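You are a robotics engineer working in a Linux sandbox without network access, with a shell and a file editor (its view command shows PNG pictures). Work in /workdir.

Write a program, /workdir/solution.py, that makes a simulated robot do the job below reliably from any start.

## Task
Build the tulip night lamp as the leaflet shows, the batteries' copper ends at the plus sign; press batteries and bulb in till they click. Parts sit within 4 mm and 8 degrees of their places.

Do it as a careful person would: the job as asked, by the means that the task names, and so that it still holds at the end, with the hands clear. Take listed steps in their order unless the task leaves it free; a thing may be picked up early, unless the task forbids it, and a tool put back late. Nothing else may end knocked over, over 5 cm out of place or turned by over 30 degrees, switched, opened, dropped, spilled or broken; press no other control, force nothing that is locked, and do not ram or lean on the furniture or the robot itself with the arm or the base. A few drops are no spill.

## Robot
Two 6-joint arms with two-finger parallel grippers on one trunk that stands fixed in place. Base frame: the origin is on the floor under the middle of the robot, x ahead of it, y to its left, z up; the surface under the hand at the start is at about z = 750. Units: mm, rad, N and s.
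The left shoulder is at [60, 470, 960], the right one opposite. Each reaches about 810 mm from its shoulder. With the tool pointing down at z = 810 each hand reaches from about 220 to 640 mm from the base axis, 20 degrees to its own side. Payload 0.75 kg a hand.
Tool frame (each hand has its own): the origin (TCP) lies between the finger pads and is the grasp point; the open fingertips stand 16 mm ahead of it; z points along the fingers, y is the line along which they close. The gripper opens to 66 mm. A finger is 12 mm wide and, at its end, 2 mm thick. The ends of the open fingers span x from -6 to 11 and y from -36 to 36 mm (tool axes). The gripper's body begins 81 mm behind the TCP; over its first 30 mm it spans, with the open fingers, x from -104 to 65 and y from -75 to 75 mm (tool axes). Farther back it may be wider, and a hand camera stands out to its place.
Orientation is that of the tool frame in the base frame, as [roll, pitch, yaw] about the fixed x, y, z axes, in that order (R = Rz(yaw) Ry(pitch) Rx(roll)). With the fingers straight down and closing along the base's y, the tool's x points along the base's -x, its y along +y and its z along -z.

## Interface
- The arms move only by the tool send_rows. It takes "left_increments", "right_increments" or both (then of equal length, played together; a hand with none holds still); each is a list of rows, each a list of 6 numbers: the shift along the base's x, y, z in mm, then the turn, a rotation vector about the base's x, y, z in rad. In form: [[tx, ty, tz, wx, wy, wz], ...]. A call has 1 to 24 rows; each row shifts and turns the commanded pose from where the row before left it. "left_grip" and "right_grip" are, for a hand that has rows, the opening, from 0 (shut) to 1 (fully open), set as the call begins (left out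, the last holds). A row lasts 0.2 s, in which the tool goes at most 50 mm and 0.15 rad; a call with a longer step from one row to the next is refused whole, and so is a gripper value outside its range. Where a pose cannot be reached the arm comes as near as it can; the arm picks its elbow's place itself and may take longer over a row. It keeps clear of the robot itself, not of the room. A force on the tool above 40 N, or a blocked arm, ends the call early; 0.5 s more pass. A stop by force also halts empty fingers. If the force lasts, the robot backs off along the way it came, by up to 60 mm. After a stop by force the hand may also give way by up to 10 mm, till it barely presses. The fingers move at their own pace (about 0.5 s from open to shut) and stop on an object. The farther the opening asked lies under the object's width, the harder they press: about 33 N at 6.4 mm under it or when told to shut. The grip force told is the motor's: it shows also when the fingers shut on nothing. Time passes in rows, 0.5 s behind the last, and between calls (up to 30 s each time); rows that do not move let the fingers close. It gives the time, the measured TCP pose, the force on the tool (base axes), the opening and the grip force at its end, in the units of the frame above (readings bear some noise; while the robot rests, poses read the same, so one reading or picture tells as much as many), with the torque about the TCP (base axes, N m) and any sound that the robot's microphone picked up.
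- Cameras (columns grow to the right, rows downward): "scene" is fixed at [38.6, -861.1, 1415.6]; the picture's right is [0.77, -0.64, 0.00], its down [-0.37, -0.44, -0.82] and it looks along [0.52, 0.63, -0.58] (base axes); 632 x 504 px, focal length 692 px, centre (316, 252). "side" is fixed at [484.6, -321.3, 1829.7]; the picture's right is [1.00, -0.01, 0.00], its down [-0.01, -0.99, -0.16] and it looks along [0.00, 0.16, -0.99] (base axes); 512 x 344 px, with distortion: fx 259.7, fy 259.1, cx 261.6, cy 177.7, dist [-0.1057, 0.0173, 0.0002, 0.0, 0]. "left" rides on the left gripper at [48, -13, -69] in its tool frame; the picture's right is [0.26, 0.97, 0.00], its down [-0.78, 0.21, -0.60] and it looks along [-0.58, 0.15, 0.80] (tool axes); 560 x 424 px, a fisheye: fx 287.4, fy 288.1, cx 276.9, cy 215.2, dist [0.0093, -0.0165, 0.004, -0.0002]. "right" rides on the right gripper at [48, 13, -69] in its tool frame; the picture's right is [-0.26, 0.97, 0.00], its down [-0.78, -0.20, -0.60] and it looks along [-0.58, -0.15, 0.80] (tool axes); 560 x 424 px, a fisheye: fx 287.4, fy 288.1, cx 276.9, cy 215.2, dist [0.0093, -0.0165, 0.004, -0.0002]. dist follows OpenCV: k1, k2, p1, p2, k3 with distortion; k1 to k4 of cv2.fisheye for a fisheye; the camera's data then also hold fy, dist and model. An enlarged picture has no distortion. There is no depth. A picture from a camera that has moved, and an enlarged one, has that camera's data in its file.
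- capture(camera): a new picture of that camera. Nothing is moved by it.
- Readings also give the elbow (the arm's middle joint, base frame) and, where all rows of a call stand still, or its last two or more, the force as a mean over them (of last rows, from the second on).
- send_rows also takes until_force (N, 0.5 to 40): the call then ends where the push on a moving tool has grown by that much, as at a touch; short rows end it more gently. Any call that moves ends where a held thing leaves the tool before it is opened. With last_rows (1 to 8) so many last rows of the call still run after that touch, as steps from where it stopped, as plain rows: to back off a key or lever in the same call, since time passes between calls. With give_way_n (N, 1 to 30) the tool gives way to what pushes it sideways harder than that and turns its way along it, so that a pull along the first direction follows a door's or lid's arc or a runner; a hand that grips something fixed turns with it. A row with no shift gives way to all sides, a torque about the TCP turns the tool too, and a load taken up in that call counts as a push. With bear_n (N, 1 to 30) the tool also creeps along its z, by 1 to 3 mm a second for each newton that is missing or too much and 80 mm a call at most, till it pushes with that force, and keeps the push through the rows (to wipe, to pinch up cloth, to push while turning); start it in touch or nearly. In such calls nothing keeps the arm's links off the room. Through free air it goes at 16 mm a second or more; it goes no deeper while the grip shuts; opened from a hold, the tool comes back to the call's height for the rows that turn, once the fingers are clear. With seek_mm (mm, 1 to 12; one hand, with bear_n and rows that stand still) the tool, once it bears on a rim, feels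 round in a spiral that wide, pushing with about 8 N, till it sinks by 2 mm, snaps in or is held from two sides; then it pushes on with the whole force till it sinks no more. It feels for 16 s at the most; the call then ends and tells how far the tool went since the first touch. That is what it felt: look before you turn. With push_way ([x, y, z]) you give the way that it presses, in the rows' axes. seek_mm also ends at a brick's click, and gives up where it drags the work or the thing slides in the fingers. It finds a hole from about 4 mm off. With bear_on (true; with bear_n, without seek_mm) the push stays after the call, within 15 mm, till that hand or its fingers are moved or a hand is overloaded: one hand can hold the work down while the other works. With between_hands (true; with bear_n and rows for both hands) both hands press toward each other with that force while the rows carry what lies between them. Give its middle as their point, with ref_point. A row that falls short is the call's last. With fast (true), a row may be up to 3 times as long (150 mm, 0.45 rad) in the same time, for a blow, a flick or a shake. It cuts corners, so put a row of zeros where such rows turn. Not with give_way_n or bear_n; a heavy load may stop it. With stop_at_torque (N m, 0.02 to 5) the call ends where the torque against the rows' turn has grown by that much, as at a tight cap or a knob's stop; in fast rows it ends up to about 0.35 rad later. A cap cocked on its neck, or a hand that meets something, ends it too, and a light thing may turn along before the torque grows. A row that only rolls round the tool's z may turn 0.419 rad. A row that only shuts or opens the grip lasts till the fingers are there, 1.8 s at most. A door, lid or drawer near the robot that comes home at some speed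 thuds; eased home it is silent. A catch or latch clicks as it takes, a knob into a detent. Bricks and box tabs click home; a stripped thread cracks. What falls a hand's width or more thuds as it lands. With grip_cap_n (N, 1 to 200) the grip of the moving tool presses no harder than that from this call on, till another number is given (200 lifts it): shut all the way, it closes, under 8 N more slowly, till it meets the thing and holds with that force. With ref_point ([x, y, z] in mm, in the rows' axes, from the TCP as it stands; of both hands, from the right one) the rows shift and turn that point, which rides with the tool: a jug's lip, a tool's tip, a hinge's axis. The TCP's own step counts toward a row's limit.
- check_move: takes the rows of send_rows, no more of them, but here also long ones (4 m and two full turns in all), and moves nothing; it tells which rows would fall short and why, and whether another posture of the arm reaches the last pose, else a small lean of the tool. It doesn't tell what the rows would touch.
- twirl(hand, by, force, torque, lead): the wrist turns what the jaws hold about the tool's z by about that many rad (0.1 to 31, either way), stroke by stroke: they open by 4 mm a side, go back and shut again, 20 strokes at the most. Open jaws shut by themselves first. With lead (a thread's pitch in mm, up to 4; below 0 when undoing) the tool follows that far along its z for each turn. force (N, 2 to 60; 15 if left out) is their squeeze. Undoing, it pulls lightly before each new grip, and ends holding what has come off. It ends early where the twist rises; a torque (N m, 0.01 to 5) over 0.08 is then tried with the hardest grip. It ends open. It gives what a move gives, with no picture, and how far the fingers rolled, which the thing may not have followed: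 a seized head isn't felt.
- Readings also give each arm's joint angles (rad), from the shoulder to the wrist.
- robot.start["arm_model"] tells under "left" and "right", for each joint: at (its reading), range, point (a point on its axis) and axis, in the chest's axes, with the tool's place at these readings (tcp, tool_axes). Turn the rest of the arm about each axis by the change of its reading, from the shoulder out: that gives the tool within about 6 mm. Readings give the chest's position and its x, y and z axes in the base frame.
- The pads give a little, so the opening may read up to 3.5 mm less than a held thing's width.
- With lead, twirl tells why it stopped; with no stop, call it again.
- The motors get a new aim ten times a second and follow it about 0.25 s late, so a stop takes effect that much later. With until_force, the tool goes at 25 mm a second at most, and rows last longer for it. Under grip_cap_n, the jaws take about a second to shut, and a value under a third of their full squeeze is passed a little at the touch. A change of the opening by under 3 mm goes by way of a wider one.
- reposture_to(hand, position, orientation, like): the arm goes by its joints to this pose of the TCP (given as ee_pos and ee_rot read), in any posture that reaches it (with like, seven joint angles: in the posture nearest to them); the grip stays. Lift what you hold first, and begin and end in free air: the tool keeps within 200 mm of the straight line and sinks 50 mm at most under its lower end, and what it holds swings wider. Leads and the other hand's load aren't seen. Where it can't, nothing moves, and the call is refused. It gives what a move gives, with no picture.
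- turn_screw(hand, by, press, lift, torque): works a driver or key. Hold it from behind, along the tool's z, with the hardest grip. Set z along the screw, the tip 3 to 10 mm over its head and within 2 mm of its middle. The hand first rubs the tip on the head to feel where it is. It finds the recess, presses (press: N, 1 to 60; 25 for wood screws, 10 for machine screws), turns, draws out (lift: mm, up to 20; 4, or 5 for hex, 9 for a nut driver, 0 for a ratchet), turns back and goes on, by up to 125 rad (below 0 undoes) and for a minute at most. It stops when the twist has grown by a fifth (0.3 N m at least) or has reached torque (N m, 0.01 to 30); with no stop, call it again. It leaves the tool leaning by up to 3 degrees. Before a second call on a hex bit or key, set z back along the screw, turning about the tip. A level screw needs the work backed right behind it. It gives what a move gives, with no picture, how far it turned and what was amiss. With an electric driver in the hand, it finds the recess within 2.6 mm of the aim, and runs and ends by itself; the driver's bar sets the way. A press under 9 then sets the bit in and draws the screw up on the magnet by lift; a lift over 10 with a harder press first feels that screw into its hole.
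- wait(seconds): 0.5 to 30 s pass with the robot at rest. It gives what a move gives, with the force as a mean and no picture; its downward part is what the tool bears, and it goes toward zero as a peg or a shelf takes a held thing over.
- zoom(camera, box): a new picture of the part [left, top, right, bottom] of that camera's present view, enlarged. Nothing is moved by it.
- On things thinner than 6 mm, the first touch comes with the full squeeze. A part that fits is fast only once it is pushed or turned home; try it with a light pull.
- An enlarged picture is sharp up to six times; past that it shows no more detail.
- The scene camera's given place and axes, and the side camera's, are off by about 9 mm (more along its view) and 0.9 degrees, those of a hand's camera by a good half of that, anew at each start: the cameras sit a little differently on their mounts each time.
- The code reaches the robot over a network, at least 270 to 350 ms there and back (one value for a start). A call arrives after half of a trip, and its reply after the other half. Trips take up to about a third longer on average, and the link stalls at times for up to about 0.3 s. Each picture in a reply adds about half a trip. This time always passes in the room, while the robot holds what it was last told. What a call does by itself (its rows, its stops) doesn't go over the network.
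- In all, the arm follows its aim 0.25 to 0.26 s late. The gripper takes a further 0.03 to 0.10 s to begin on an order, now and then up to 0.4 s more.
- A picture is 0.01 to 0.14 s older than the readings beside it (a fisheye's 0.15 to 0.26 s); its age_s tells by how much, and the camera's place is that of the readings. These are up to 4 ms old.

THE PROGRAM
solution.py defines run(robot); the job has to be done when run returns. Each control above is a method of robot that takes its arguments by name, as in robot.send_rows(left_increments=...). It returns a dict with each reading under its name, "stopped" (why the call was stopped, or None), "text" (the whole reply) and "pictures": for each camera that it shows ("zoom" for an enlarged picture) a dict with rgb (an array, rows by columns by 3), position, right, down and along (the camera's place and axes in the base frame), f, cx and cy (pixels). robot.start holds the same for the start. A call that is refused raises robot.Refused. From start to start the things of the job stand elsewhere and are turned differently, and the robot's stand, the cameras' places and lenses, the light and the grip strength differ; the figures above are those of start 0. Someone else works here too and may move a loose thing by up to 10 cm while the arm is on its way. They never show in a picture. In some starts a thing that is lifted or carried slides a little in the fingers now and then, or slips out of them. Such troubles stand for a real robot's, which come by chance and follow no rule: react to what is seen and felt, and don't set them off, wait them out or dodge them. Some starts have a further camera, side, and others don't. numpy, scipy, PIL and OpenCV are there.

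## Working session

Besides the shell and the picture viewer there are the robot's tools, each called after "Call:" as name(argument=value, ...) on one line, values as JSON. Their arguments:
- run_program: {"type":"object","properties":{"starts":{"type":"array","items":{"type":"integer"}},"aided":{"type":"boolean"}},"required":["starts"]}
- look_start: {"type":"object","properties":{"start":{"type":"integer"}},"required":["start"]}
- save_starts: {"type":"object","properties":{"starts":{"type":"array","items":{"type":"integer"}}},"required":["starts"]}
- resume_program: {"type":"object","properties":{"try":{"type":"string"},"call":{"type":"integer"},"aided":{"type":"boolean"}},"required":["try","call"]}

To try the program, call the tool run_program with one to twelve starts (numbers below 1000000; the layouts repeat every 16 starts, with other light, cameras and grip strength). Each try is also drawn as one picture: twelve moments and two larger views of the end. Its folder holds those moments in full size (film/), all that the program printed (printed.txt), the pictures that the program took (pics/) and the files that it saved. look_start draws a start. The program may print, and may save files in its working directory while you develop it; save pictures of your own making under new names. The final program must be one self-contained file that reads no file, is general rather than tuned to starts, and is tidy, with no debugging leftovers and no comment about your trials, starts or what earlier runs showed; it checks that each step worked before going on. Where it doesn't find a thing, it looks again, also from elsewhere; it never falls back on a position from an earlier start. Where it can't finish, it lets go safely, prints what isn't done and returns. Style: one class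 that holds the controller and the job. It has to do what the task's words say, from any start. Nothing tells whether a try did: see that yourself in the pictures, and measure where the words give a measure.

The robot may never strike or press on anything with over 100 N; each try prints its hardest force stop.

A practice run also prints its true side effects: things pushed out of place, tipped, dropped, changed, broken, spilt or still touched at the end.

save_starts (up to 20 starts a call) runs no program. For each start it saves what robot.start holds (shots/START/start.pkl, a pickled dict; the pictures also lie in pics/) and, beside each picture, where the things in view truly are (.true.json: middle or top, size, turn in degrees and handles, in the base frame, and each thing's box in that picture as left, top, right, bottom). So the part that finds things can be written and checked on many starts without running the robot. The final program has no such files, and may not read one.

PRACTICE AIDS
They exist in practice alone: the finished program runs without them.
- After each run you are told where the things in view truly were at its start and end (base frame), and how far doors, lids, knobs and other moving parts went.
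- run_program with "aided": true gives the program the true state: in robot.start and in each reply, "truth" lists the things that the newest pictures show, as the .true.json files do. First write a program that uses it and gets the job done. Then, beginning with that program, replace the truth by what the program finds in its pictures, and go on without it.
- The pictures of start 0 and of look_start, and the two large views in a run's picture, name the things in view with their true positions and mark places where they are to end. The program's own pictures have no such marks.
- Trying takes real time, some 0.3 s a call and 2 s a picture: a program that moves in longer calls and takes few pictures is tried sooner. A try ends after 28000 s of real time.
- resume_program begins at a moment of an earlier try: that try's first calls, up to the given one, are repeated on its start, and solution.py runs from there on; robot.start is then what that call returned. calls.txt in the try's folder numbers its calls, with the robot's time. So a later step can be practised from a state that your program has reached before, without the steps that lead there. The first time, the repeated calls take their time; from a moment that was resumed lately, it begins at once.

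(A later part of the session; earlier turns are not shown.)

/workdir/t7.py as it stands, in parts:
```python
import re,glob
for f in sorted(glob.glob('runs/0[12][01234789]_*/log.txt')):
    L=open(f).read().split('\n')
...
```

```bash
cd /workdir; sed -i "s#runs/0\[12\]\[01234789\]_\*#runs/0[23][0-9]_*#" t7.py; python3 t7.py | grep -E '^0(2[4-9]|3)' | cut -c1-150
```

```text
024:49  0.0 l -0 g 57 39.1/4.2 39.1/2.4 P+ 39.1/2.2 sunk1.3 s17.37/23.54 sunk0.34 s11.13/42.31 62.4/0.0
024:50  0.1 l -0 g 39 P-
024:50  0.1 l -0 g 39 23.6/0.1 24.2/1.9 P+ 24.2/1.5 sunk1.03 s0.84/1.99 38.6/0.1 c908.0],/-90.0,/0)]
024:50  0.0 via [ 357.6 -132.5  750. ] l -0 g 3 26.9/7.9 0.5/0.0 LOST 24.2/0.1 39.2/0.1 P-
024:51  2.8 l 30 g 39 23.9/2.1 23.9/2.2 P+ 23.9/2.2 sunk17.05 s20.68/8.51 LOST 23.8/2.6
024:51  0.5 l -15 g 39 24.2/2.5 24.2/2.8 P+ 24.2/2.1 24.2/1.8 24.2/2.4 24.2/2.1 24.2/2.3 45.4/0.1
024:51  0.5 l 15 g 39 27.4/0.6 25.0/2.0 LOST 39.3/0.0 P-
024:51  0.4 l 15 g 39 23.7/5.2 23.9/4.2 LOST 39.2/0.1 P-
024:51  1.1 l -15 g 39 24.5/6.4 23.0/4.4 P+ 22.6/4.2 LOST 22.6/0.0
024:51  0.5 l 15 g 39 24.5/7.1 24.5/6.5 LOST 39.2/0.0 P-
024:51  0.8 l 15 g 57 41.3/3.7 40.7/2.0 P+ 40.7/1.9 40.7/1.5 40.7/1.3 40.7/1.8 40.7/1.8 63.0/0.2
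024:51  1.8 l 15 g 51 40.5/3.5 40.6/3.1 P+ 40.2/2.3 40.2/2.1 40.2/1.7 40.2/2.1 40.2/1.9 LOST 63.8/0.1
024:51  2.1 l -15 g 57 43.1/0.0 40.6/1.2 P+ 40.6/1.5 40.6/1.3 40.6/1.6 40.6/1.1 40.6/1.0 62.3/0.0
024:51  0.5 l 15 g 48 31.8/1.5 31.9/1.8 P+ 31.7/2.0 31.7/1.5 31.7/2.0 31.7/1.8 31.7/1.7 54.5/0.1
024:51  1.8 l 15 g 42 32.0/1.6 P+ 32.1/1.9 32.1/1.4 32.1/1.4 32.1/0.9 32.1/1.4 54.9/0.0
024:51  2.3 l 15 g 48 32.0/2.3 32.0/1.8 P+ 31.9/1.6 31.9/1.9 31.9/1.6 31.9/2.1 31.9/1.5 54.5/0.0
024:51  1.4 l 15 g 57 38.9/2.2 38.9/2.0 P+ 38.9/3.2 38.9/2.4 38.9/2.5 38.9/2.6 38.9/2.8 LOST 62.9/0.0
024:51  0.7 l -0 g 57 38.5/1.4 38.9/2.4 P+ 38.9/3.1 38.9/2.6 38.9/2.6 38.9/2.6 38.9/2.5 62.5/0.0
024:51  1.7 l 15 g 51 39.9/3.9 38.4/3.2 LOST 50.9/0.1 P-
024:52  0.2 l -0 g 39 23.8/1.9 23.8/2.1 P+ 23.8/2.2 sunk1.14 s2.5/2.3 39.2/0.1 c908.0],/-92.0,/0)]
024:52  0.2 via [385.2 -57.5 750. ] l 15 g 39 24.6/3.3 LOST 39.4/0.0 P-
024:53  0.1 l -0 g 57 P-
024:53  0.4 l -15 g 57 P-
024:53  1.6 l -0 g 51 P-
024:53  0.0 l -0 g 39 25.4/4.4 24.2/4.6 0.0/25.4 LOST 24.0/0.0 39.0/0.0 P-
024:53  0.5 l -15 g 39 24.6/3.0 LOST 39.2/0.0 P-
024:53  0.7 l -0 g 39 25.4/4.4 25.8/6.3 P+ 24.2/0.0 0.2/0.1 LOST 24.2/0.0
024:53  0.1 l -0 g 39 22.8/4.7 P+ 22.7/3.9 LOST sunk18.42 s18.44/0.26
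024:54  0.2 l 15 g 57 41.0/2.7 40.8/1.5 P+ 40.8/0.9 sunk1.06 s0.93/0.72 56.6/0.1 c908.0],/91.0,/0)]
024:54  0.0 via [ 332.6 -155.1  750. ] l -0 g 5 43.0/0.1 41.4/4.1 0.2/6.6 LOST 40.0/0.1 57.1/0.0 P-
024:55  0.0 l -0 g 39 25.0/3.1 24.2/3.0 P+ 24.0/1.8 LOST sunk9.2 s9.21/0.52
024:57  0.2 l -0 g 39 24.6/3.3 24.7/1.8 P+ 24.7/1.8 sunk1.12 s2.64/0.43 38.0/0.0 c908.0],/89.0,/0)]
024:57  0.2 via [383.3 -72.5 750. ] l -0 g 39 29.7/8.3 39.2/0.1 P-
024:57  0.0 l -0 g 39 29.3/9.9 39.3/0.1 P-
024:57  0.2 l 15 g 39 25.1/7.7 LOST 38.6/0.1 P-
024:59  0.0 l -0 g 57 40.0/5.3 38.5/0.6 P+ 38.1/2.5 sunk1.67 s22.92/47.77 sunk0.83 s16.47/49.38 62.6/0.0
024:59  41.0 l -0 g 51 
024:59  22.5 via [316.2   2.5 758. ] l -15 g 33 24.4/1.5 23.8/2.0 P+ 23.8/2.1 sunk1.58 s2.07/1.2 33.1/0.0
024:59  0.3 l 15 g 39 27.6/0.1 24.7/1.7 P+ 24.7/2.0 24.7/2.2 24.6/2.3 24.6/1.8 24.7/2.2 47.9/0.1
024:59  1.8 l 15 g 33 23.9/0.0 24.4/1.7 P+ 24.8/2.0 24.8/0.0 24.8/0.1 24.8/0.0 24.8/0.1 48.1/0.0
024:59  0.3 l 15 g 39 23.8/4.0 23.0/5.4 0.0/8.0 LOST 23.0/0.1 39.1/0.1 P-
024:59  0.9 l -0 g 39 24.3/4.8 24.4/6.3 LOST 39.1/0.0 P-
024:59  1.4 l -15 g 39 24.0/4.2 37.5/0.1 38.7/0.5 P-
024:59  0.3 l 15 g 57 42.0/4.8 40.8/1.6 P+ 40.8/1.0 40.8/1.3 40.8/1.8 40.8/1.3 40.8/1.4 63.8/0.2
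024:59  0.6 l -15 g 57 42.2/5.8 43.7/0.0 LOST 56.8/0.1 P-
024:59  2.1 l 15 g 51 40.7/2.0 LOST 50.6/0.1 P-
024:59  17.9 l 30 g 48 32.0/1.3 32.0/2.1 P+ 32.0/1.6 32.0/1.7 32.0/1.6 32.0/1.5 32.0/1.5 55.5/0.1
024:59  0.4 l 15 g 48 32.1/1.5 P+ 32.2/1.2 32.2/1.7 32.2/1.5 32.2/1.7 32.2/1.5 55.5/0.1
024:59  0.5 l -0 g 48 32.8/2.8 32.2/1.5 P+ 32.2/1.5 32.2/1.4 32.2/1.3 32.2/1.8 32.2/1.9 55.3/0.0
024:60  0.6 l 15 g 57 39.2/3.7 P+ 39.0/2.3 sunk1.09 s25.93/36.65 sunk3.33 33.3/9.6 38.3/0.0 s15.84/3.88 0.0/5.2 LOST 37.8/0.1
024:60  4.9 l -0 g 57 P-
024:60  12.3 l -0 g 39 26.1/9.8 P+ 24.6/2.8 LOST sunk24.14 s24.14/0.85
024:60  176.8 l -0 g 39 LOST LOST LOST LOST LOST LOST
024:61  0.1 l -0 g 57 42.2/4.4 39.4/2.2 P+ 40.9/1.4 sunk-0.1 s11.44/40.25 65.6/0.0
024:61  0.0 l -0 g 57 40.8/2.3 LOST 56.7/0.2 P-
024:61  0.3 l 15 g 57 40.7/1.6 40.7/1.4 P+ 40.7/1.9 40.7/2.0 40.7/1.9 sunk12.42 s60.1/0.82 40.4/0.4 sunk6.62 s11.58/7.25 63.9/0.0
024:61  0.0 l -0 g 48 33.0/2.9 32.3/1.4 P+ 32.3/2.0 32.3/2.4 32.3/1.6 32.3/1.1 32.3/1.5 56.3/0.1
024:61  0.4 l -15 g 48 32.2/5.1 LOST 48.4/0.0 P-
024:61  0.5 l 15 g 48 32.0/1.6 31.9/1.4 P+ 31.9/1.4 sunk1.56 s49.35/0.47 32.1/1.8 32.1/1.3 32.1/1.8 56.1/0.0
024:61  0.2 l -0 g 57 41.0/9.7 38.8/2.7 LOST 57.0/0.1 P-
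024:61  0.3 l -0 g 57 40.6/0.0 38.6/4.4 LOST 57.4/0.0 P-
024:61  0.6 l 15 g 57 38.5/2.6 38.5/2.4 P+ 38.5/2.8 38.5/2.7 38.5/3.2 38.5/2.5 38.5/3.2 62.6/0.0
024:61  0.0 l -0 g 39 24.1/2.3 P+ 24.5/2.5 LOST sunk21.76 s21.78/0.29
024:63  0.5 l 15 g 39 23.8/3.3 P+ 23.4/3.1 LOST sunk4.19 s4.46/0.59
025:64  4.6 l 15 g 48 33.2/3.4 32.7/0.6 P+ 32.7/1.7 LOST sunk2.3 s1.1/0.56
025:64  4.7 l 30 g 48 33.7/4.2 LOST 48.6/0.2 P-
025:65  7.1 via [290.9 -35.1 750. ] l -0 g 39 24.8/1.6 P+ 24.8/1.9 sunk2.36 s2.56/0.78 38.7/0.1
025:65  3.4 l 30 g 39 24.5/1.7 P+ 24.5/1.4 sunk0.09 s0.62/2.34 38.4/0.1 cTrue/1.55/0.66
025:65  3.7 l 30 g 39 24.4/1.4 38.6/0.0
025:65  3.9 via [301.5 -87.5 750. ] l 30 g 39 25.4/2.3 25.1/1.2 P+ 25.1/1.6 sunk2.62 s3.13/0.79 39.1/0.0
025:65  2.9 l 30 g 39 25.4/1.3 25.2/0.9 P+ 25.2/1.2 sunk2.99 LOST s3.76/0.59
025:65  inf l -0 g 39 
025:66  4.6 l -15 g 48 33.7/4.5 32.5/1.3 P+ 32.5/0.7 sunk2.05 s1.95/0.28 47.5/0.0 cTrue/0.69/0.67
025:66  0.1 l -0 g 39 24.0/3.3 39.0/0.0
025:66  1.4 via [ 357.3 -122.5  750. ] l -15 g  25.6/2.4 24.9/1.3 P+ 24.9/2.0 sunk1.88 s1.8/0.25 39.1/0.0
025:66  1.2 l -15 g 39 26.0/3.5 25.0/1.1 P+ 25.0/1.3 sunk2.39 s2.65/0.83 38.9/0.0 cTrue/0.9/0.45
025:66  1.3 via [ 357.3 -122.5  750. ] l -15 g  24.1/6.2 LOST 38.9/0.1 P-
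025:66  0.1 l -0 g 39 36.7/0.0 25.1/4.2 LOST 39.4/0.0 P-
025:67  2.8 l 30 g 39 24.8/2.5 P+ 24.5/1.8 sunk2.28 s4.32/1.58 39.6/0.0 cTrue/1.37/0.61
025:67  0.0 l -0 g 39 24.4/3.4 24.4/3.3 39.5/0.1
025:67  0.2 via [284.6  39.9 758. ] l 15 g 39 25.3/3.9 25.0/1.8 P+ 25.0/1.8 sunk2.05 s2.6/3.53 38.9/0.1
025:67  0.3 l 15 g 39 24.4/0.3 24.9/1.6 P+ 24.9/1.2 sunk1.82 s4.94/2.67 38.9/0.1 cTrue/1.76/3.4
025:67  0.2 via [284.6  39.9 758. ] l 15 g 39 23.9/5.4 LOST 38.7/0.0 P-
025:69  0.6 l -0 g 39 24.9/1.1 P+ 24.9/2.3 sunk2.11 s4.09/3.17 38.6/0.1 cTrue/0.79/2.91
025:69  0.1 l -0 g 39 24.5/1.4 39.4/0.1
025:69  0.0 via [355.5 -92.5 750. ] l -0 g 39 25.2/1.8 25.2/1.9 P+ 25.2/1.0 sunk2.37 s2.81/0.62 38.2/0.1
025:69  0.1 l -0 g 39 25.5/1.8 24.9/0.9 P+ 24.9/1.4 sunk2.4 s1.95/1.02 39.3/0.1 cTrue/0.86/0.56
025:69  0.1 via [355.5 -92.5 750. ] l -0 g 39 24.6/3.7 24.2/2.6 LOST 39.5/0.0 P-
025:70  1.4 l -15 g 39 24.4/3.2 P+ 24.3/2.2 sunk0.5 s1.52/0.78 39.4/0.1 cTrue/0.73/0.86
025:70  1.0 l 15 g 39 24.2/1.9 38.5/0.1
025:70  2.1 l 30 g 39 24.3/3.1 LOST 39.4/0.0 P-
025:70  1.2 via [ 332.1 -144.9  750. ] l 15 g 3 25.8/2.6 25.1/1.1 P+ 25.1/0.9 sunk0.72 s3.38/1.02 38.8/0.0
025:70  1.1 l 15 g 39 25.2/1.0 25.3/1.7 P+ 25.3/1.0 LOST sunk11.61 s12.16/0.85
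025:70  6.4 via [ 332.1 -144.9  750. ] l -15 g  25.1/1.4 P+ 25.0/0.6 sunk1.32 s2.64/0.8 38.8/0.0
025:70  4.5 l 30 g 39 25.1/2.6 25.1/1.3 P+ 25.1/1.3 sunk7.2 s6.7/4.73 25.1/0.9 sunk8.05 s10.7/5.23 LOST
025:70  1.7 l -15 g 39 25.4/2.6 24.8/1.6 P+ 24.8/1.4 sunk0.61 s1.47/1.32 38.8/0.1 cTrue/4.57/2.96
025:70  0.4 via [ 332.1 -144.9  750. ] l 15 g 3 P-
025:72  3.6 l 30 g 39 25.0/0.9 24.6/1.8 P+ 24.8/1.9 sunk2.68 s2.81/1.2 39.8/0.1 cTrue/1.55/1.02
025:72  0.2 l 15 g 39 26.2/3.2 24.5/3.4 39.4/0.0
025:72  0.3 via [ 365.3 -122.5  750. ] l 15 g 3 25.7/2.4 25.0/1.4 P+ 25.0/1.1 sunk1.78 s2.15/0.42 39.4/0.2
025:72  1.4 l 15 g 39 25.7/1.5 24.8/0.9 P+ 24.8/1.1 sunk1.83 s2.38/2.67 39.0/0.0 cTrue/1.65/0.99
025:72  0.3 via [ 365.3 -122.5  750. ] l 15 g 3 24.4/5.3 LOST 39.4/0.0 P-
025:73  0.7 l -0 g 39 26.4/0.2 24.7/3.3 P+ 24.4/1.9 sunk2.17 s2.18/0.93 39.3/0.0 cTrue/1.17/0.98
025:73  0.1 l -0 g 39 31.3/8.1 24.6/6.3 39.1/0.0
025:73  0.1 via [346.5 -72.5 750. ] l -0 g 39 25.6/3.3 24.9/0.8 P+ 24.9/1.7 LOST sunk3.02 s3.58/0.88
025:73  0.1 l -0 g 39 25.4/3.4 25.0/1.1 P+ 25.0/1.2 sunk0.55 s1.11/3.12 38.1/0.2 cTrue/3.39/3.1
025:73  0.1 via [390.2 -72.5 750. ] l -0 g 39 29.9/0.1 24.9/4.1 LOST 39.3/0.0 P-
025:74  8.3 via [421.2   5.1 758. ] l 15 g 39 24.7/1.8 P+ 24.7/2.2 sunk2.57 s3.26/2.06 38.5/0.1
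025:74  2.2 l 15 g 39 24.8/3.0 24.5/1.9 P+ 24.5/2.0 sunk13.85 s15.05/24.96 24.1/1.2 LOST 47.4/0.1
025:74  5.3 l 30 g 48 35.2/0.0 32.7/1.5 P+ 32.7/1.7 sunk1.67 s2.2/2.91 47.3/0.0 cTrue/1.6/3.74
025:74  2.2 l 30 g 39 25.0/2.6 24.9/4.6 39.1/0.2
025:74  1.7 via [ 376.2 -159.9  750. ] l 15 g 3 25.6/1.5 25.3/1.3 P+ 25.2/0.9 sunk-0.3 s2.61/1.15 39.1/0.2
025:74  2.0 l 15 g 39 25.2/1.3 25.2/0.8 P+ 25.2/0.9 sunk-0.96 s0.93/2.21 39.0/0.0 cTrue/0.62/1.89
025:74  2.2 via [425.6   2.5 758. ] l 30 g 39 25.0/3.2 24.9/3.1 LOST 38.8/0.1 P-
025:77  0.4 l 15 g 39 24.5/1.3 P+ 24.5/1.8 sunk11.69 s14.95/10.42 sunk24.86 s24.65/0.58 sunk2.39 s3.53/0.64 39.3/0.1 cTrue/1.03/1.42
025:77  0.4 l 15 g 39 24.5/1.8 39.0/0.0
025:77  2.7 l -0 g 39 24.3/1.2 P+ 24.7/1.4 LOST sunk2.1 s2.42/0.89
025:77  3.8 l 30 g 39 24.4/0.9 P+ 24.4/2.3 sunk18.05 s17.88/5.56 sunk25.67 s26.08/0.84 sunk9.15 s16.43/18.44 LOST sunk11.03 s11.41/0.7
025:77  0.8 l -0 g 39 24.1/2.2 P+ 24.1/1.5 sunk20.04 s17.59/15.17 LOST sunk2.23 s1.96/0.8
025:78  12.9 via [314.5  -9.9 750. ] l 30 g 48 33.2/1.7 32.8/1.2 P+ 32.9/1.6 sunk2.56 s2.67/0.49 47.9/0.1
025:78  2.6 l 30 g 39 25.0/1.7 24.8/1.0 LOST 38.7/0.1 P-
025:78  4.7 l 30 g 33 24.7/1.6 P+ 24.7/1.8 sunk2.17 s4.41/1.79 32.5/0.0 cTrue/0.79/0.76
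025:78  2.3 l 30 g 39 P-
025:78  3.8 l 30 g 33 
025:78  4.1 l -30 g 39 
027:75  0.1 l -0 g 39 24.7/2.4 P+ 24.7/1.3 OFFS sunk1.49 s2.62/2.55 38.7/0.1 cTrue/0.64/2.51
027:75  0.1 l -0 g 39 24.3/1.8 LOST 39.5/0.0 P-
027:80  4.3 l 15 g 47 31.4/2.6 31.3/1.8 P+ 31.3/2.2 OFFS sunk2.11 s3.04/1.71 46.7/0.0 cTrue/0.86/2.68
027:80  4.6 l 30 g 47 32.2/1.6 P+ 32.2/1.7 OFFS sunk1.86 s4.33/27.31 47.0/0.0
027:81  7.2 via [291.7 -36.5 750. ] l 15 g 39 24.8/2.2 24.7/1.9 P+ 24.7/2.1 sunk2.17 s2.59/1.65 38.8/0.1
027:81  2.8 l 30 g 39 25.0/2.0 P+ 25.0/1.7 OFFS 47.6/0.1
027:81  4.1 l -30 g 39 25.5/2.0 24.9/1.8 P+ 24.8/1.8 sunk1.62 s2.96/0.58 38.7/0.0 cTrue/0.57/1.71
027:81  2.4 l 30 g 39 26.5/4.1 25.3/3.9 24.4/0.0 P+ 24.4/0.0 OFFS LOST
027:82  3.2 l -0 g 39 20.4/4.6 24.6/2.4 P+ 24.6/1.7 OFFS sunk1.31 s2.35/4.68 39.4/0.0 cTrue/0.35/5.13
027:82  0.3 l 15 g 39 27.6/5.3 22.8/27.5 LOST 39.2/0.1 P-
027:84  0.7 l -0 g 39 24.3/0.1 24.8/2.2 P+ 24.6/1.6 OFFS sunk1.27 s1.91/1.68 39.2/0.0 cTrue/0.75/0.84
027:84  0.2 l -0 g 39 36.6/1.1 24.1/5.0 P+ 24.2/2.2 OFFS sunk8.95 s7.02/36.7 39.0/0.0
027:86  1.6 l -15 g 39 25.8/3.6 24.1/0.6 P+ 24.2/0.6 OFFS sunk1.71 s2.71/2.54 39.2/0.1 cTrue/1.22/3.09
027:86  1.5 l 15 g 39 27.2/0.1 37.0/0.0 38.8/0.1 P-
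027:87  0.8 l -15 g 39 24.7/1.4 P+ 24.6/1.6 OFFS sunk1.21 s4.09/1.07 38.2/0.1 cTrue/0.93/5.42
027:87  0.5 l 15 g 39 24.5/2.7 P+ 24.4/2.1 OFFS sunk0.6 s1.89/0.88 39.1/0.1
027:87  11.3 via [292.5  33.9 758. ] l 30 g 47 34.7/0.1 32.6/3.8 P+ 31.9/1.1 sunk1.4 s2.45/0.57 47.0/0.0
027:87  0.9 l 15 g 39 P- LOST LOST
027:88  3.6 l 30 g 39 24.7/0.9 24.7/1.7 P+ 24.7/1.1 OFFS sunk1.11 LOST s1.41/0.65 39.3/0.2 cFalse/0.27/0.11
027:92  1.1 l -0 g 39 24.4/2.8 P+ 24.4/1.3 OFFS sunk2.11 s4.07/4.07 39.5/0.2 cTrue/3.46/3.94
027:92  0.0 l -0 g 39 29.1/26.0 38.9/0.0 P-
027:94  12.5 via [336.3  20.1 750. ] l 30 g 47 32.2/1.1 P+ 32.2/1.7 sunk1.56 s1.74/2.5 47.1/0.0
027:94  2.3 l 30 g 39 24.8/1.4 P+ 24.8/1.9 OFFS sunk15.7 s18.73/32.49 38.8/0.1 cNone/0.63/0.04
027:95  1.1 l 15 g 39 24.3/0.9 24.7/2.5 P+ 24.5/1.7 OFFS sunk8.87 s11.38/6.67 39.4/0.1 cTrue/11.26/12.74
027:95  0.1 l -0 g 39 24.5/1.8 24.4/1.7 39.5/0.0
027:95  0.2 l -0 g 39 36.9/0.2 22.9/25.3 P+ 23.6/0.0 OFFS LOST
028:100  0.7 l -0 g 39 25.2/4.4 P+ 24.6/1.3 OFFS sunk4.36 s5.08/2.0 39.3/0.0 cTrue/0.79/1.26
028:101  2.4 l -15 g 39 24.6/2.6 P+ 24.5/1.8 DROP 24.6/0.0 24.6/0.0 LOST
028:101  108.4 l -0 g 39 P-
028:101  43.4 l -15 g 39 25.1/2.3 P+ 24.9/1.7 OFFS sunk2.95 s2.26/2.14 39.0/0.1 cTrue/0.75/0.26
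028:102  1.7 l -15 g 39 24.5/0.2 24.6/2.4 P+ 24.5/2.0 DROP LOST LOST LOST
028:103  24.7 via [ 437.5 -294.5  750. ] l -15 g 24.4/1.7 P+ 24.4/1.5 sunk5.38 s7.43/12.33 sunk7.92 s8.53/3.81 sunk9.2 s9.26/1.45 sunk9.28 s9.45/1.04 
028:103  0.4 l 15 g 39 24.1/2.5 24.1/2.2 P+ 24.1/2.7 DROP LOST
028:103  307.7 via [ 446.3 -299.5  766.5] l -160 P-
028:103  275.1 via [ 446.3 -299.5  766.5] l -160 P-
028:103  277.2 via [ 446.3 -299.5  766.5] l -160 P-
028:103  181.2 via [ 446.3 -299.5  766.5] l -160 P-
028:103  129.8 via [ 446.3 -299.5  750. ] l 15 g P-
028:103  180.4 l -30 g 41 P-
028:103  157.5 l -30 g 41 P-
028:104  4.9 l 30 g 39 25.1/2.0 24.8/1.3 P+ 24.4/0.1 OFFS LOST 24.4/0.0
028:104  4.8 l 30 g 39 25.0/1.9 24.7/1.5 P+ 24.3/0.1 LOST 24.3/0.2
028:104  3.5 l 30 g 39 25.1/2.6 24.6/1.7 P+ 24.8/1.4 sunk1.69 s1.64/0.86 38.9/0.1 cTrue/0.21/1.76
028:105  0.8 l -0 g 39 24.6/2.4 P+ 24.4/2.1 DROP LOST LOST LOST
028:107  0.1 l -0 g 39 24.5/1.6 P+ 24.5/2.0 OFFS sunk0.86 s2.79/3.14 38.4/0.0 cTrue/1.17/4.28
028:96  4.5 l 15 g 47 31.3/0.3 32.0/2.0 P+ 32.0/1.9 DROP LOST
028:96  205.9 l 30 g 47 34.9/0.1 34.1/1.9 P+ 33.0/4.7 OFFS 31.9/1.4 sunk2.18 s2.66/6.31 47.1/0.1 cTrue/1.08/3.49
028:97  7.0 via [290.  -36.5 750. ] l -0 g 39 24.3/1.4 P+ 24.5/1.9 sunk1.69 s2.87/1.1 38.4/0.1
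028:97  3.9 l 30 g 39 25.1/4.2 24.7/1.5 P+ 24.7/1.6 DROP 23.8/0.9 sunk1.35 s3.39/4.23 38.9/0.1 cTrue/4.54/5.88
028:98  4.5 l -0 g 47 31.7/0.1 31.5/4.1 LOST 47.1/0.1 P-
028:98  5.2 l -0 g 41 35.0/0.1 31.6/0.0 LOST 40.9/0.0 P-
028:98  5.5 l -0 g 47 29.9/3.8 31.4/1.4 P+ 32.0/2.0 OFFS sunk0.97 s14.03/4.84 46.7/0.1 cTrue/4.69/0.93
028:98  0.3 l 15 g 39 23.9/6.5 22.9/22.6 LOST 38.9/0.1 P-
028:98  0.5 l -0 g 39 27.1/0.0 36.7/3.0 39.2/0.1 P-
028:99  2.7 l 30 g 39 24.7/1.7 P+ 24.7/1.8 DROP 24.8/0.0 24.8/0.0 LOST 24.8/0.0
028:99  295.4 l -45 g 37 P- LOST LOST
031:108  1.1 l -0 g 39 24.2/0.6 25.0/7.4 LOST 39.1/0.1 P-
031:108  1.8 l -15 g 39 23.9/0.0 24.6/1.6 P+ 24.6/2.1 LOST
031:108  2.1 l -15 g 39 24.8/2.7 24.3/2.0 P+ 24.3/1.9 sunk1.96 s1.98/1.92 39.3/0.0 cTrue/1.06/2.2
031:109  0.4 l -0 g 39 24.5/2.0 P+ 24.5/1.8 sunk2.43 s3.69/1.55 38.7/0.0 cTrue/1.11/0.91
031:110  12.9 via [305.  -35.5 750. ] l 30 g 47 34.6/0.1 32.5/2.8 P+ 31.8/1.8 sunk2.1 s1.92/0.94 46.9/0.0
031:110  2.6 l 30 g 39 24.4/1.8 P+ 24.4/2.1 sunk0.65 s0.74/0.95 39.6/0.0 cTrue/0.53/0.39
031:111  1.1 l 15 g 39 25.2/2.9 24.5/2.1 P+ 24.3/1.8 sunk1.15 s0.71/1.87 39.3/0.1 cTrue/0.76/2.29
031:112  4.3 l 15 g 47 31.5/2.6 31.4/1.8 P+ 31.4/1.0 sunk1.62 s2.42/1.92 46.9/0.1 cTrue/0.68/1.39
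031:113  7.0 via [291.3 -44.1 750. ] l -0 g 39 24.6/1.9 P+ 24.4/2.1 sunk2.16 s2.07/1.55 38.3/0.1
031:113  3.2 l 30 g 39 24.0/2.0 24.0/2.2 P+ 24.0/2.6 sunk1.74 s2.41/2.39 39.3/0.2 cTrue/1.19/0.96
031:114  3.3 l -0 g 47 32.0/0.0 30.8/3.1 P+ 32.0/1.8 sunk0.88 s0.14/3.05 46.7/0.0 cTrue/1.07/1.5
031:115  2.8 l 30 g 39 24.3/1.6 P+ 24.3/1.6 sunk0.83 s1.11/1.2 39.4/0.1 cTrue/1.76/1.05
031:116  0.7 l -0 g 39 24.5/1.6 P+ 24.5/2.4 sunk2.24 s2.92/4.33 39.6/0.0 cTrue/0.95/4.64
031:117  0.6 l -0 g 39 25.0/2.4 P+ 24.7/1.8 sunk1.5 s1.98/1.83 38.4/0.0 cTrue/0.89/7.3
031:117  0.1 l -0 g 39 24.6/1.6 38.4/0.1
031:117  0.4 l 15 g 39 25.4/2.5 24.6/2.0 38.6/0.1
031:120  3.4 l 30 g 39 24.3/2.4 P+ 24.3/1.6 sunk2.57 s2.69/1.67 39.5/0.1 cTrue/1.53/1.81
031:122  8.0 via [393.9  62.1 758. ] l -0 g 39 27.5/0.3 23.6/6.1 LOST 38.7/0.0 P-
031:122  6.2 via [393.9   2.1 758. ] l 15 g 39 24.0/0.0 24.4/1.5 P+ 24.6/1.3 sunk2.06 s4.64/8.76 39.0/0.1
031:122  2.0 l 15 g 39 24.4/0.6 25.5/4.2 LOST 38.4/0.1 P-
031:122  2.4 l -15 g 39 27.2/0.4 24.1/0.1 LOST 38.7/0.1 P-
031:122  2.7 l 30 g 39 27.3/0.2 25.0/1.6 LOST 39.4/0.1 P-
031:122  3.7 l 15 g 33 27.1/0.0 24.3/1.5 P+ 24.4/2.2 24.0/2.2 48.0/0.0
```

```bash
cd /workdir; grep -n "install ring" runs/031_start122/log.txt; awk '/install ring/{f=1} f' runs/031_start122/log.txt | cut -c1-175 | head -120
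```

```text
477:[424 832s] === install ring
[424 832s] === install ring
[427 840s] fit find ring 0.89 moved [-1.7 -1.2  1.2 -0.4 -0.3  0.4] vs [-1.6  3.1  0.4]
[430 849s] fit track ring 0.80 moved [-0.5 -0.3 -0.2 -0.2  0.1 -0.1] vs [-2.   2.8  0.1]
[430 849s] plan ring [367.3 142.7 748.9] left cost 8.0 via [393.9  62.1 758. ] lean -0 gap 39
[431 856s]     mv r [-117.8 -485.7  184.2  -44.3   28.3 -130.1] -> [ 290.5 -422.8 1078. ] F [4.8 1.3 0.9] gap 65.8 g0.1
[432 857s]     mv r [-117.8 -485.7  184.2  -44.3   28.3 -130.1] -> [ 289.9 -423.5 1077.7] F [4.9 1.9 1.6] gap 65.8 g0.1
[433 862s]     mv l [  71.4 -295.  -301.     0.1    0.8  -23.5] -> [363.3 138.8 789.8] F [ 0.7 -1.   2.7] gap 39.1 g0.1
[434 862s] fit track ring 0.95 moved [ 2.1 -0.7  3.3  0.1  0.   0. ] vs [0.  2.1 3.4]
[435 865s]     mv l [ 6.   1.6  4.7  0.4 -0.6 -0. ] -> [368.4 139.8 792.8] F [1.2 0.1 1.8] gap 39.1 g0.0
[436 866s]     mv l [ 0.6  1.4 -4.6  0.   0.   0. ] -> [369.  141.4 787.9] F [ 0.3 -1.1  1.6] gap 39.1 g0.1
[437 868s]     mv l [ 0.3  0.5 -9.4  0.   0.   0. ] -> [369.8 141.8 779.2] F [ 0.5 -1.   1.3] gap 39.1 g0.0
[438 869s]     mv l [-0.4  0.2 -5.   0.   0.   0. ] -> [369.4 142.1 773.2] F [ 0.5 -0.9  2.3] gap 39.1 g0.1
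[439 870s]     mv l [-0.  -0.2 -4.   0.   0.   0. ] -> [369.3 142.5 770. ] F [-0.1 -0.6  2.5] gap 39.1 g0.1
[440 872s]     mv l [ 0.  -0.2 -0.8  0.   0.   0. ] -> [369.3 142.5 769.1] F [-0.2 -0.6  2.6] gap 39.1 g0.1
[441 874s]   ! left stopped in row 2 (left hand): the held thing left the tool; the commanded pose is now the  None F [ 2.2 -2.3  0.6]
[441 874s]     mv l [0. 0. 0. 0. 0. 0.] -> [369.5 142.6 768.7] F [ 2.2 -2.3  0.6] gap 27.5 g0.3
[442 877s]     mv l [0. 0. 0. 0. 0. 0.] -> [369.1 143.  768.5] F [ 0.7 -0.3  2.3] gap 23.6 g6.1
[443 879s]     mv l [ 2.5 -2.6 53.2 -0.7 -0.7  0. ] -> [368.4 143.8 806.5] F [-0.4  0.4 -4.1] gap 24.7 g0.1
[444 879s] fit slid ring 0.50 moved [-12.5   2.1  -7.1  15.8  36.9  -2.6] vs [-7.3  2.  28.9]
[444 879s] lost ring [368.8 143.8 750.2]
[445 883s]     mv l [0. 0. 0. 0. 0. 0.] -> [369.4 143.5 808.1] F [-1.6  1.6 -0.7] gap 38.7 g0.0
[446 885s]     mv l [-0.5  0.6 40.1  0.  -0.   0. ] -> [370.2 142.4 848.2] F [-0.5  0.2 -3. ] gap 38.7 g0.1
[446 885s] picked False
[448 889s] fit find ring 0.92 moved [ -0.3   2.2   2.1  -0.1  -0.2 -11.8] vs [0.8 3.1 3.5]
[451 897s] fit track ring 0.88 moved [-0.2 -2.2 -0.7 -0.4 -0.3 -0.5] vs [0.5 0.9 2.9]
[451 897s] plan ring [368.3 143.8 751.6] left cost 6.2 via [393.9   2.1 758. ] lean 15 gap 39
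[452 904s]     mv l [-29.1   4.7 -15.8 -22.  -20.1 -94. ] -> [364.9 138.4 807.7] F [ 0.7 -1.6  2.4] gap 38.8 g0.0
[453 904s] fit track ring 0.88 moved [ 0.2  2.  -0.   0.   0.1  0. ] vs [0.7 2.9 2.8]
[454 906s]     mv l [  1.    7.4 -16.6   0.    0.    0. ] -> [365.2 147.  791. ] F [ 0.3 -1.5  2. ] gap 38.8 g0.1
[455 908s]     mv l [ 1.2  0.1 -4.6  0.   0.   0. ] -> [365.6 147.9 785.9] F [-0.1 -0.8  2.4] gap 38.8 g0.0
[456 909s]     mv l [ 0.7 -0.7 -7.7  0.   0.   0. ] -> [365.2 148.5 777. ] F [-2.   1.1  2.3] gap 38.8 g0.1
[457 910s]     mv l [ 1.1 -1.4 -6.6  0.   0.   0. ] -> [364.9 149.  770. ] F [-2.7  3.6  3.1] gap 38.8 g0.0
[458 912s]   ! left stopped in row 2 (left hand): the held thing left the tool; the commanded pose is now the  None F [ 3.  -3.3 -1.5]
[458 912s]     mv l [0. 0. 0. 0. 0. 0.] -> [365.9 148.  769.8] F [ 3.  -3.3 -1.5] gap 24.0 g0.0
[459 915s]     mv l [0. 0. 0. 0. 0. 0.] -> [365.3 147.8 769.6] F [-2.2  1.2  1. ] gap 24.4 g1.5
[460 917s]     mv l [ 2.2 -3.  52.8 -0.8 -0.5  0. ] -> [365.3 149.5 809.6] F [ 0.8  0.4 -5. ] gap 24.6 g1.3
[461 917s] fit held ring 0.78 moved [ 0.1  0.   2.1  1.   0.7 -0.3] vs [-1.2  3.6  3.7]
[461 917s] picked True
[462 923s]     mv l [  22.6 -140.   -11.7   -1.7    2.7  -55.4] -> [392.3   3.2 813.7] F [ 0.9 -1.4  2.7] gap 24.6 g0.9
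[463 923s] fit held ring 0.81 moved [-0.  -0.3 -0.2 -1.2  0.6  0.1] vs [0.4 3.8 4. ]
[464 925s]     mv l [ 0.9  2.4 -7.9  0.   0.   0. ] -> [393.5   6.1 806.2] F [ 0.4 -0.9  1.3] gap 24.6 g1.7
[465 927s]     mv l [ 0.3  0.2 -5.   0.   0.   0. ] -> [393.5   6.5 801.6] F [-0.1 -0.6  2.8] gap 24.6 g1.5
[466 928s]     mv l [ 0.3 -0.1 -5.1  0.   0.   0. ] -> [393.5   6.5 796.6] F [ 1.7 -2.1  2. ] gap 24.6 g1.3
[467 929s]     mv l [ 0.3 -0.1 -5.2  0.   0.   0. ] -> [393.5   6.9 789.8] F [-1.8  1.4  1.6] gap 24.6 g1.3
[468 930s]     mv l [ 0.4 -0.5 -4.6  0.   0.   0. ] -> [392.6   7.9 782.6] F [-4.2  2.7  2.1] gap 24.6 g0.9
[469 932s]     mv l [ 0.8 -0.8 -3.3  0.   0.   0. ] -> [392.6   8.  780.1] F [-4.5  5.8  2.2] gap 24.5 g1.3
[470 934s]     mv l [ 1.  -1.  -4.1  0.   0.   0. ] -> [395.8   5.8 776.1] F [-5.9  7.1  2. ] gap 24.2 g0.0
[470 934s] sunk 2.06
[471 934s] fit held ring 0.79 moved [-0.2  0.6  2.4  9.6 -0.7 -1.6] vs [0.4 4.6 2.8]
[471 934s] seated True 4.64 8.76 False
[472 938s]     mv l [0. 0. 0. 0. 0. 0.] -> [395.8   5.3 776.3] F [-0.8  0.5 -0.2] gap 39.0 g0.1
[473 940s]     mv l [ 5.7 -5.3 63.5 -1.4 -1.6  0. ] -> [397.8   5.4 811.1] F [ 1.1 -0.7 -3.1] gap 39.0 g0.1
[473 940s] placed True
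[475 943s] fit find ring 0.79 moved [ 0.2 -5.4  0.6  4.8 -1.  -3.2] vs [1.1 2.7 2.8]
[478 952s] fit track ring 0.84 moved [-1.5 -2.  -1.5  0.   0.3 -0.2] vs [-0.4  0.7  1.3]
[478 952s] plan ring [394.1  -5.5 761.4] right cost 2.0 final lean 15 gap 39
[479 958s]     mv l [-90.2 445.2 251.4  -6.4  31.5 -67.8] -> [ 296.4  434.7 1088. ] F [ 5.2 -1.3  2.9] gap 65.9 g0.1
[480 964s]     mv r [ 109.1  416.1 -276.6   27.8  -27.6   79.5] -> [403.4 -18.3 802.1] F [0.8 1.9 3.4] gap 39.0 g0.0
[481 964s] fit track ring 0.77 moved [-0.7  1.6 -0.6  0.   0.   0. ] vs [-1.1  2.3  0.7]
[482 967s]     mv r [-7.5 11.5  3.2 -2.5 -0.7  3. ] -> [396.1  -7.  805.2] F [1.9 1.3 2.2] gap 39.0 g0.0
[483 969s]     mv r [-1.8  0.7 -6.   0.   0.   0. ] -> [393.6  -5.9 799.2] F [2.2 1.  1.6] gap 39.0 g0.1
[484 970s]     mv r [-0.3 -0.2 -9.8  0.   0.   0. ] -> [393.7  -6.3 789.2] F [1.2 1.  1.5] gap 39.0 g0.0
[485 972s]     mv r [-0.4  0.2 -9.6  0.   0.   0. ] -> [393.4  -6.7 780.1] F [1.4 1.5 2.7] gap 39.0 g0.1
[486 973s]   ! right stopped in row 2 (right hand): the held thing left the tool; the commanded pose is now the None F [-1.1 -0.6 -0.4]
[486 973s]     mv r [0. 0. 0. 0. 0. 0.] -> [392.4  -6.6 778.7] F [-1.1 -0.6 -0.4] gap 24.4 g0.6
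[487 976s]     mv r [0. 0. 0. 0. 0. 0.] -> [392.4  -6.4 778.9] F [-0.4  0.5  0.1] gap 25.5 g4.2
[488 979s]     mv r [ 2.3  2.4 55.8  0.7 -0.7  0.1] -> [391.9  -5.9 819.1] F [ 1.5  1.9 -1.3] gap 24.4 g0.1
[489 979s] fit held ring 0.03 moved [ 0.1 -0.3  1.6 -1.   0.1  0.4] vs [ 0.6  4.6 42.6]
[489 979s] lost ring [391.8  -3.4 754. ]
[490 983s]     mv r [0. 0. 0. 0. 0. 0.] -> [393.   -5.2 820.6] F [ 2.5  1.4 -2.5] gap 38.4 g0.1
[491 985s]     mv r [-0.4 -0.7 40.1 -0.  -0.  -0. ] -> [391.1  -6.1 856.7] F [ 0.  -0.3 -2.9] gap 38.4 g0.1
[491 985s] picked False
[493 988s] fit find ring 0.82 moved [-2.7 -2.1  5.2  1.3 -1.2 13.3] vs [-0.8  2.5 -1. ]
[495 994s] fit track ring 0.81 moved [-0.5 -1.   1.  -1.6  0.5  0.2] vs [-1.2  1.7  0.2]
[495 994s] plan ring [388.6  -6.6 760.3] right cost 2.4 final lean -15 gap 39
[496 1000s]     mv r [ 23.2 -13.9 -25.1  45.1  30.8 -61. ] -> [397.6  -9.1 819.2] F [1.6 1.  2.4] gap 38.4 g0.1
[497 1000s] fit track ring 0.88 moved [-0.2  0.7  0.5 -0.1 -0.2 -0.2] vs [-1.5  2.5  0.8]
[498 1004s]     mv r [ -5.8  -4.2 -16.    3.   -1.5   2.8] -> [391.8 -14.  803.1] F [2.3 1.6 2.6] gap 38.4 g0.1
[499 1005s]     mv r [-2.   1.6 -7.9  0.   0.   0. ] -> [390.  -12.2 794.7] F [0.9 1.7 2.3] gap 38.4 g0.1
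[500 1007s]     mv r [-0.8 -0.  -8.7  0.   0.   0. ] -> [388.5 -11.6 785.9] F [1.6 0.7 2.6] gap 38.4 g0.1
[501 1008s]     mv r [ 0.8 -0.7 -8.6  0.   0.   0. ] -> [388.3 -11.8 776.6] F [0.7 1.7 1.7] gap 38.4 g0.1
[502 1010s]   ! right stopped in row 4 (right hand): the held thing left the tool; the commanded pose is now the None F [ 0.5 -0.4 -0.2]
[502 1010s]     mv r [0. 0. 0. 0. 0. 0.] -> [388.3 -11.9 776.2] F [ 0.5 -0.4 -0.2] gap 27.2 g0.4
[503 1011s]   ! right stopped in row 3 (right hand): the held thing left the tool; the commanded pose is now the None F [-0.6 -0.4  0.1]
[503 1011s]     mv r [0. 0. 0. 0. 0. 0.] -> [388.  -11.5 776.5] F [-0.6 -0.4  0.1] gap 24.1 g0.1
[504 1013s]     mv r [ 2.4  2.3 55.6  0.7 -0.8  0.1] -> [385.8 -12.1 812.2] F [-0.7  0.  -3.7] gap 24.5 g0.0
[505 1013s] fit slid ring 0.67 moved [ 4.4  1.1 -8.5 36.5  8.8  2.5] vs [ 2.4  1.9 20.5]
[505 1013s] lost ring [384.8  -6.9 753.7]
[506 1017s]     mv r [0. 0. 0. 0. 0. 0.] -> [387.3 -10.8 816.5] F [ 0.5  0.4 -2.4] gap 38.7 g0.1
[507 1019s]     mv r [-0.5 -0.6 40.1 -0.  -0.  -0. ] -> [385.3 -11.5 853.4] F [-1.  -1.2 -3.5] gap 38.7 g0.1
[507 1019s] picked False
[509 1023s] fit find ring 0.79 moved [-0.5 -1.9  8.9 -4.2  7.7 10.3] vs [-1.4  2.5  0.7]
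[511 1029s] fit track ring 0.91 moved [ 0.1  0.1 -0.8 -1.4  0.2 -0.2] vs [-1.3  2.8  0. ]
[511 1029s] plan ring [384.4  -8.7 761.8] right cost 2.7 final lean 30 gap 39
[512 1035s]     mv r [-17.1  24.5 -61.9  65.  -78.3 166.8] -> [396.8 -28.7 832.4] F [-5.3 -4.3  1.4] gap 39.0 g0.1
[513 1041s]     mv r [-17.1  24.5 -61.9  65.  -78.3 166.8] -> [394.3 -19.8 814.9] F [-6.8 -5.7  1.9] gap 39.0 g0.0
[514 1042s]     mv r [-17.1  24.5 -61.9  65.  -78.3 166.8] -> [393.9 -16.2 806.6] F [-5.  -4.6  2.6] gap 39.0 g0.1
[515 1042s] fit track ring 0.77 moved [ 0.3 -0.2  0.1  0.   0.1 -0. ] vs [-1.   2.6  0.1]
[516 1045s]     mv r [-3.6  1.5 -3.3 -2.8 -4.9 -1.5] -> [390.2 -13.7 803.2] F [-1.4 -2.1  2. ] gap 39.0 g0.0
[517 1047s]     mv r [-0.6  1.1 -5.1  0.   0.   0. ] -> [389.6 -12.9 798.6] F [-3.9 -2.7  1.3] gap 39.0 g0.1
[518 1048s]     mv r [-0.1  0.8 -8.7  0.   0.   0. ] -> [389.6 -12.5 790.2] F [-3.3 -2.9  1.5] gap 39.0 g0.0
[519 1050s]     mv r [-0.1  0.4 -9.1  0.   0.   0. ] -> [388.1 -12.  779.7] F [-4.7 -4.6  2.3] gap 39.0 g0.2
[520 1051s]   ! right stopped in row 3 (right hand): the held thing left the tool; the commanded pose is now the None F [-1.2 -0.5  0.1]
[520 1051s]     mv r [0. 0. 0. 0. 0. 0.] -> [389.3 -11.3 779.4] F [-1.2 -0.5  0.1] gap 27.3 g0.2
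[521 1052s]   ! right stopped in row 2 (right hand): the held thing left the tool; the commanded pose is now the None F [-0.2 -0.5  0.2]
[521 1052s]     mv r [0. 0. 0. 0. 0. 0.] -> [389.3 -11.2 779.5] F [-0.2 -0.5  0.2] gap 25.0 g1.6
[522 1055s]     mv r [ 2.4  1.8 55.5  0.6 -0.8  0.1] -> [386.7 -12.9 818. ] F [ 0.7  0.8 -3.2] gap 24.5 g0.1
[523 1055s] fit held ring 0.04 moved [-0.2  0.3 -1.1  1.   0.2  0. ] vs [-0.4  1.  39.4]
[523 1055s] lost ring [382.3 -10.7 754.5]
[524 1059s]     mv r [0. 0. 0. 0. 0. 0.] -> [387.5 -13.1 819.3] F [-1.1 -0.9 -2.9] gap 39.4 g0.1
[525 1061s]     mv r [-0.5 -0.6 40.  -0.  -0.  -0. ] -> [386.5 -12.3 857.2] F [-0.5 -0.3 -3.9] gap 39.4 g0.0
[525 1061s] picked False
[527 1064s] fit find ring 0.83 moved [-0.1  2.8  6.   9.6 -7.4  3.6] vs [-0.9  2.8  0.2]
[529 1069s] fit track ring 0.80 moved [-0.1 -1.   0.   0.2 -0.1 -0.1] vs [-1.   1.7  0.2]
[529 1069s] plan ring [382.1  -8.9 760.5] right cost 3.7 final lean 15 gap 33
[530 1075s]     mv r [ 24.7 -12.1 -32.5  44.4  26.6  46.3] -> [391.4  -6.1 822.5] F [2.1 1.4 2.4] gap 33.0 g0.1
[531 1075s] fit track ring 0.81 moved [-0.4  0.9  0.4 -0.   0.  -0. ] vs [-1.4  2.6  0.6]
[532 1079s]     mv r [ -6.3  -5.5 -16.9  -4.9  -2.4   3.4] -> [385.  -11.9 803.7] F [1.8 0.8 1.5] gap 33.0 g0.0
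[533 1080s]     mv r [-1.7  1.4 -6.3  0.   0.   0. ] -> [383.  -10.5 797.1] F [1.4 0.9 2.7] gap 33.0 g0.1
[534 1082s]     mv r [-0.1  0.1 -8.7  0.   0.   0. ] -> [382.5 -10.9 788.8] F [ 0.2 -0.5  1.6] gap 33.0 g0.0
```

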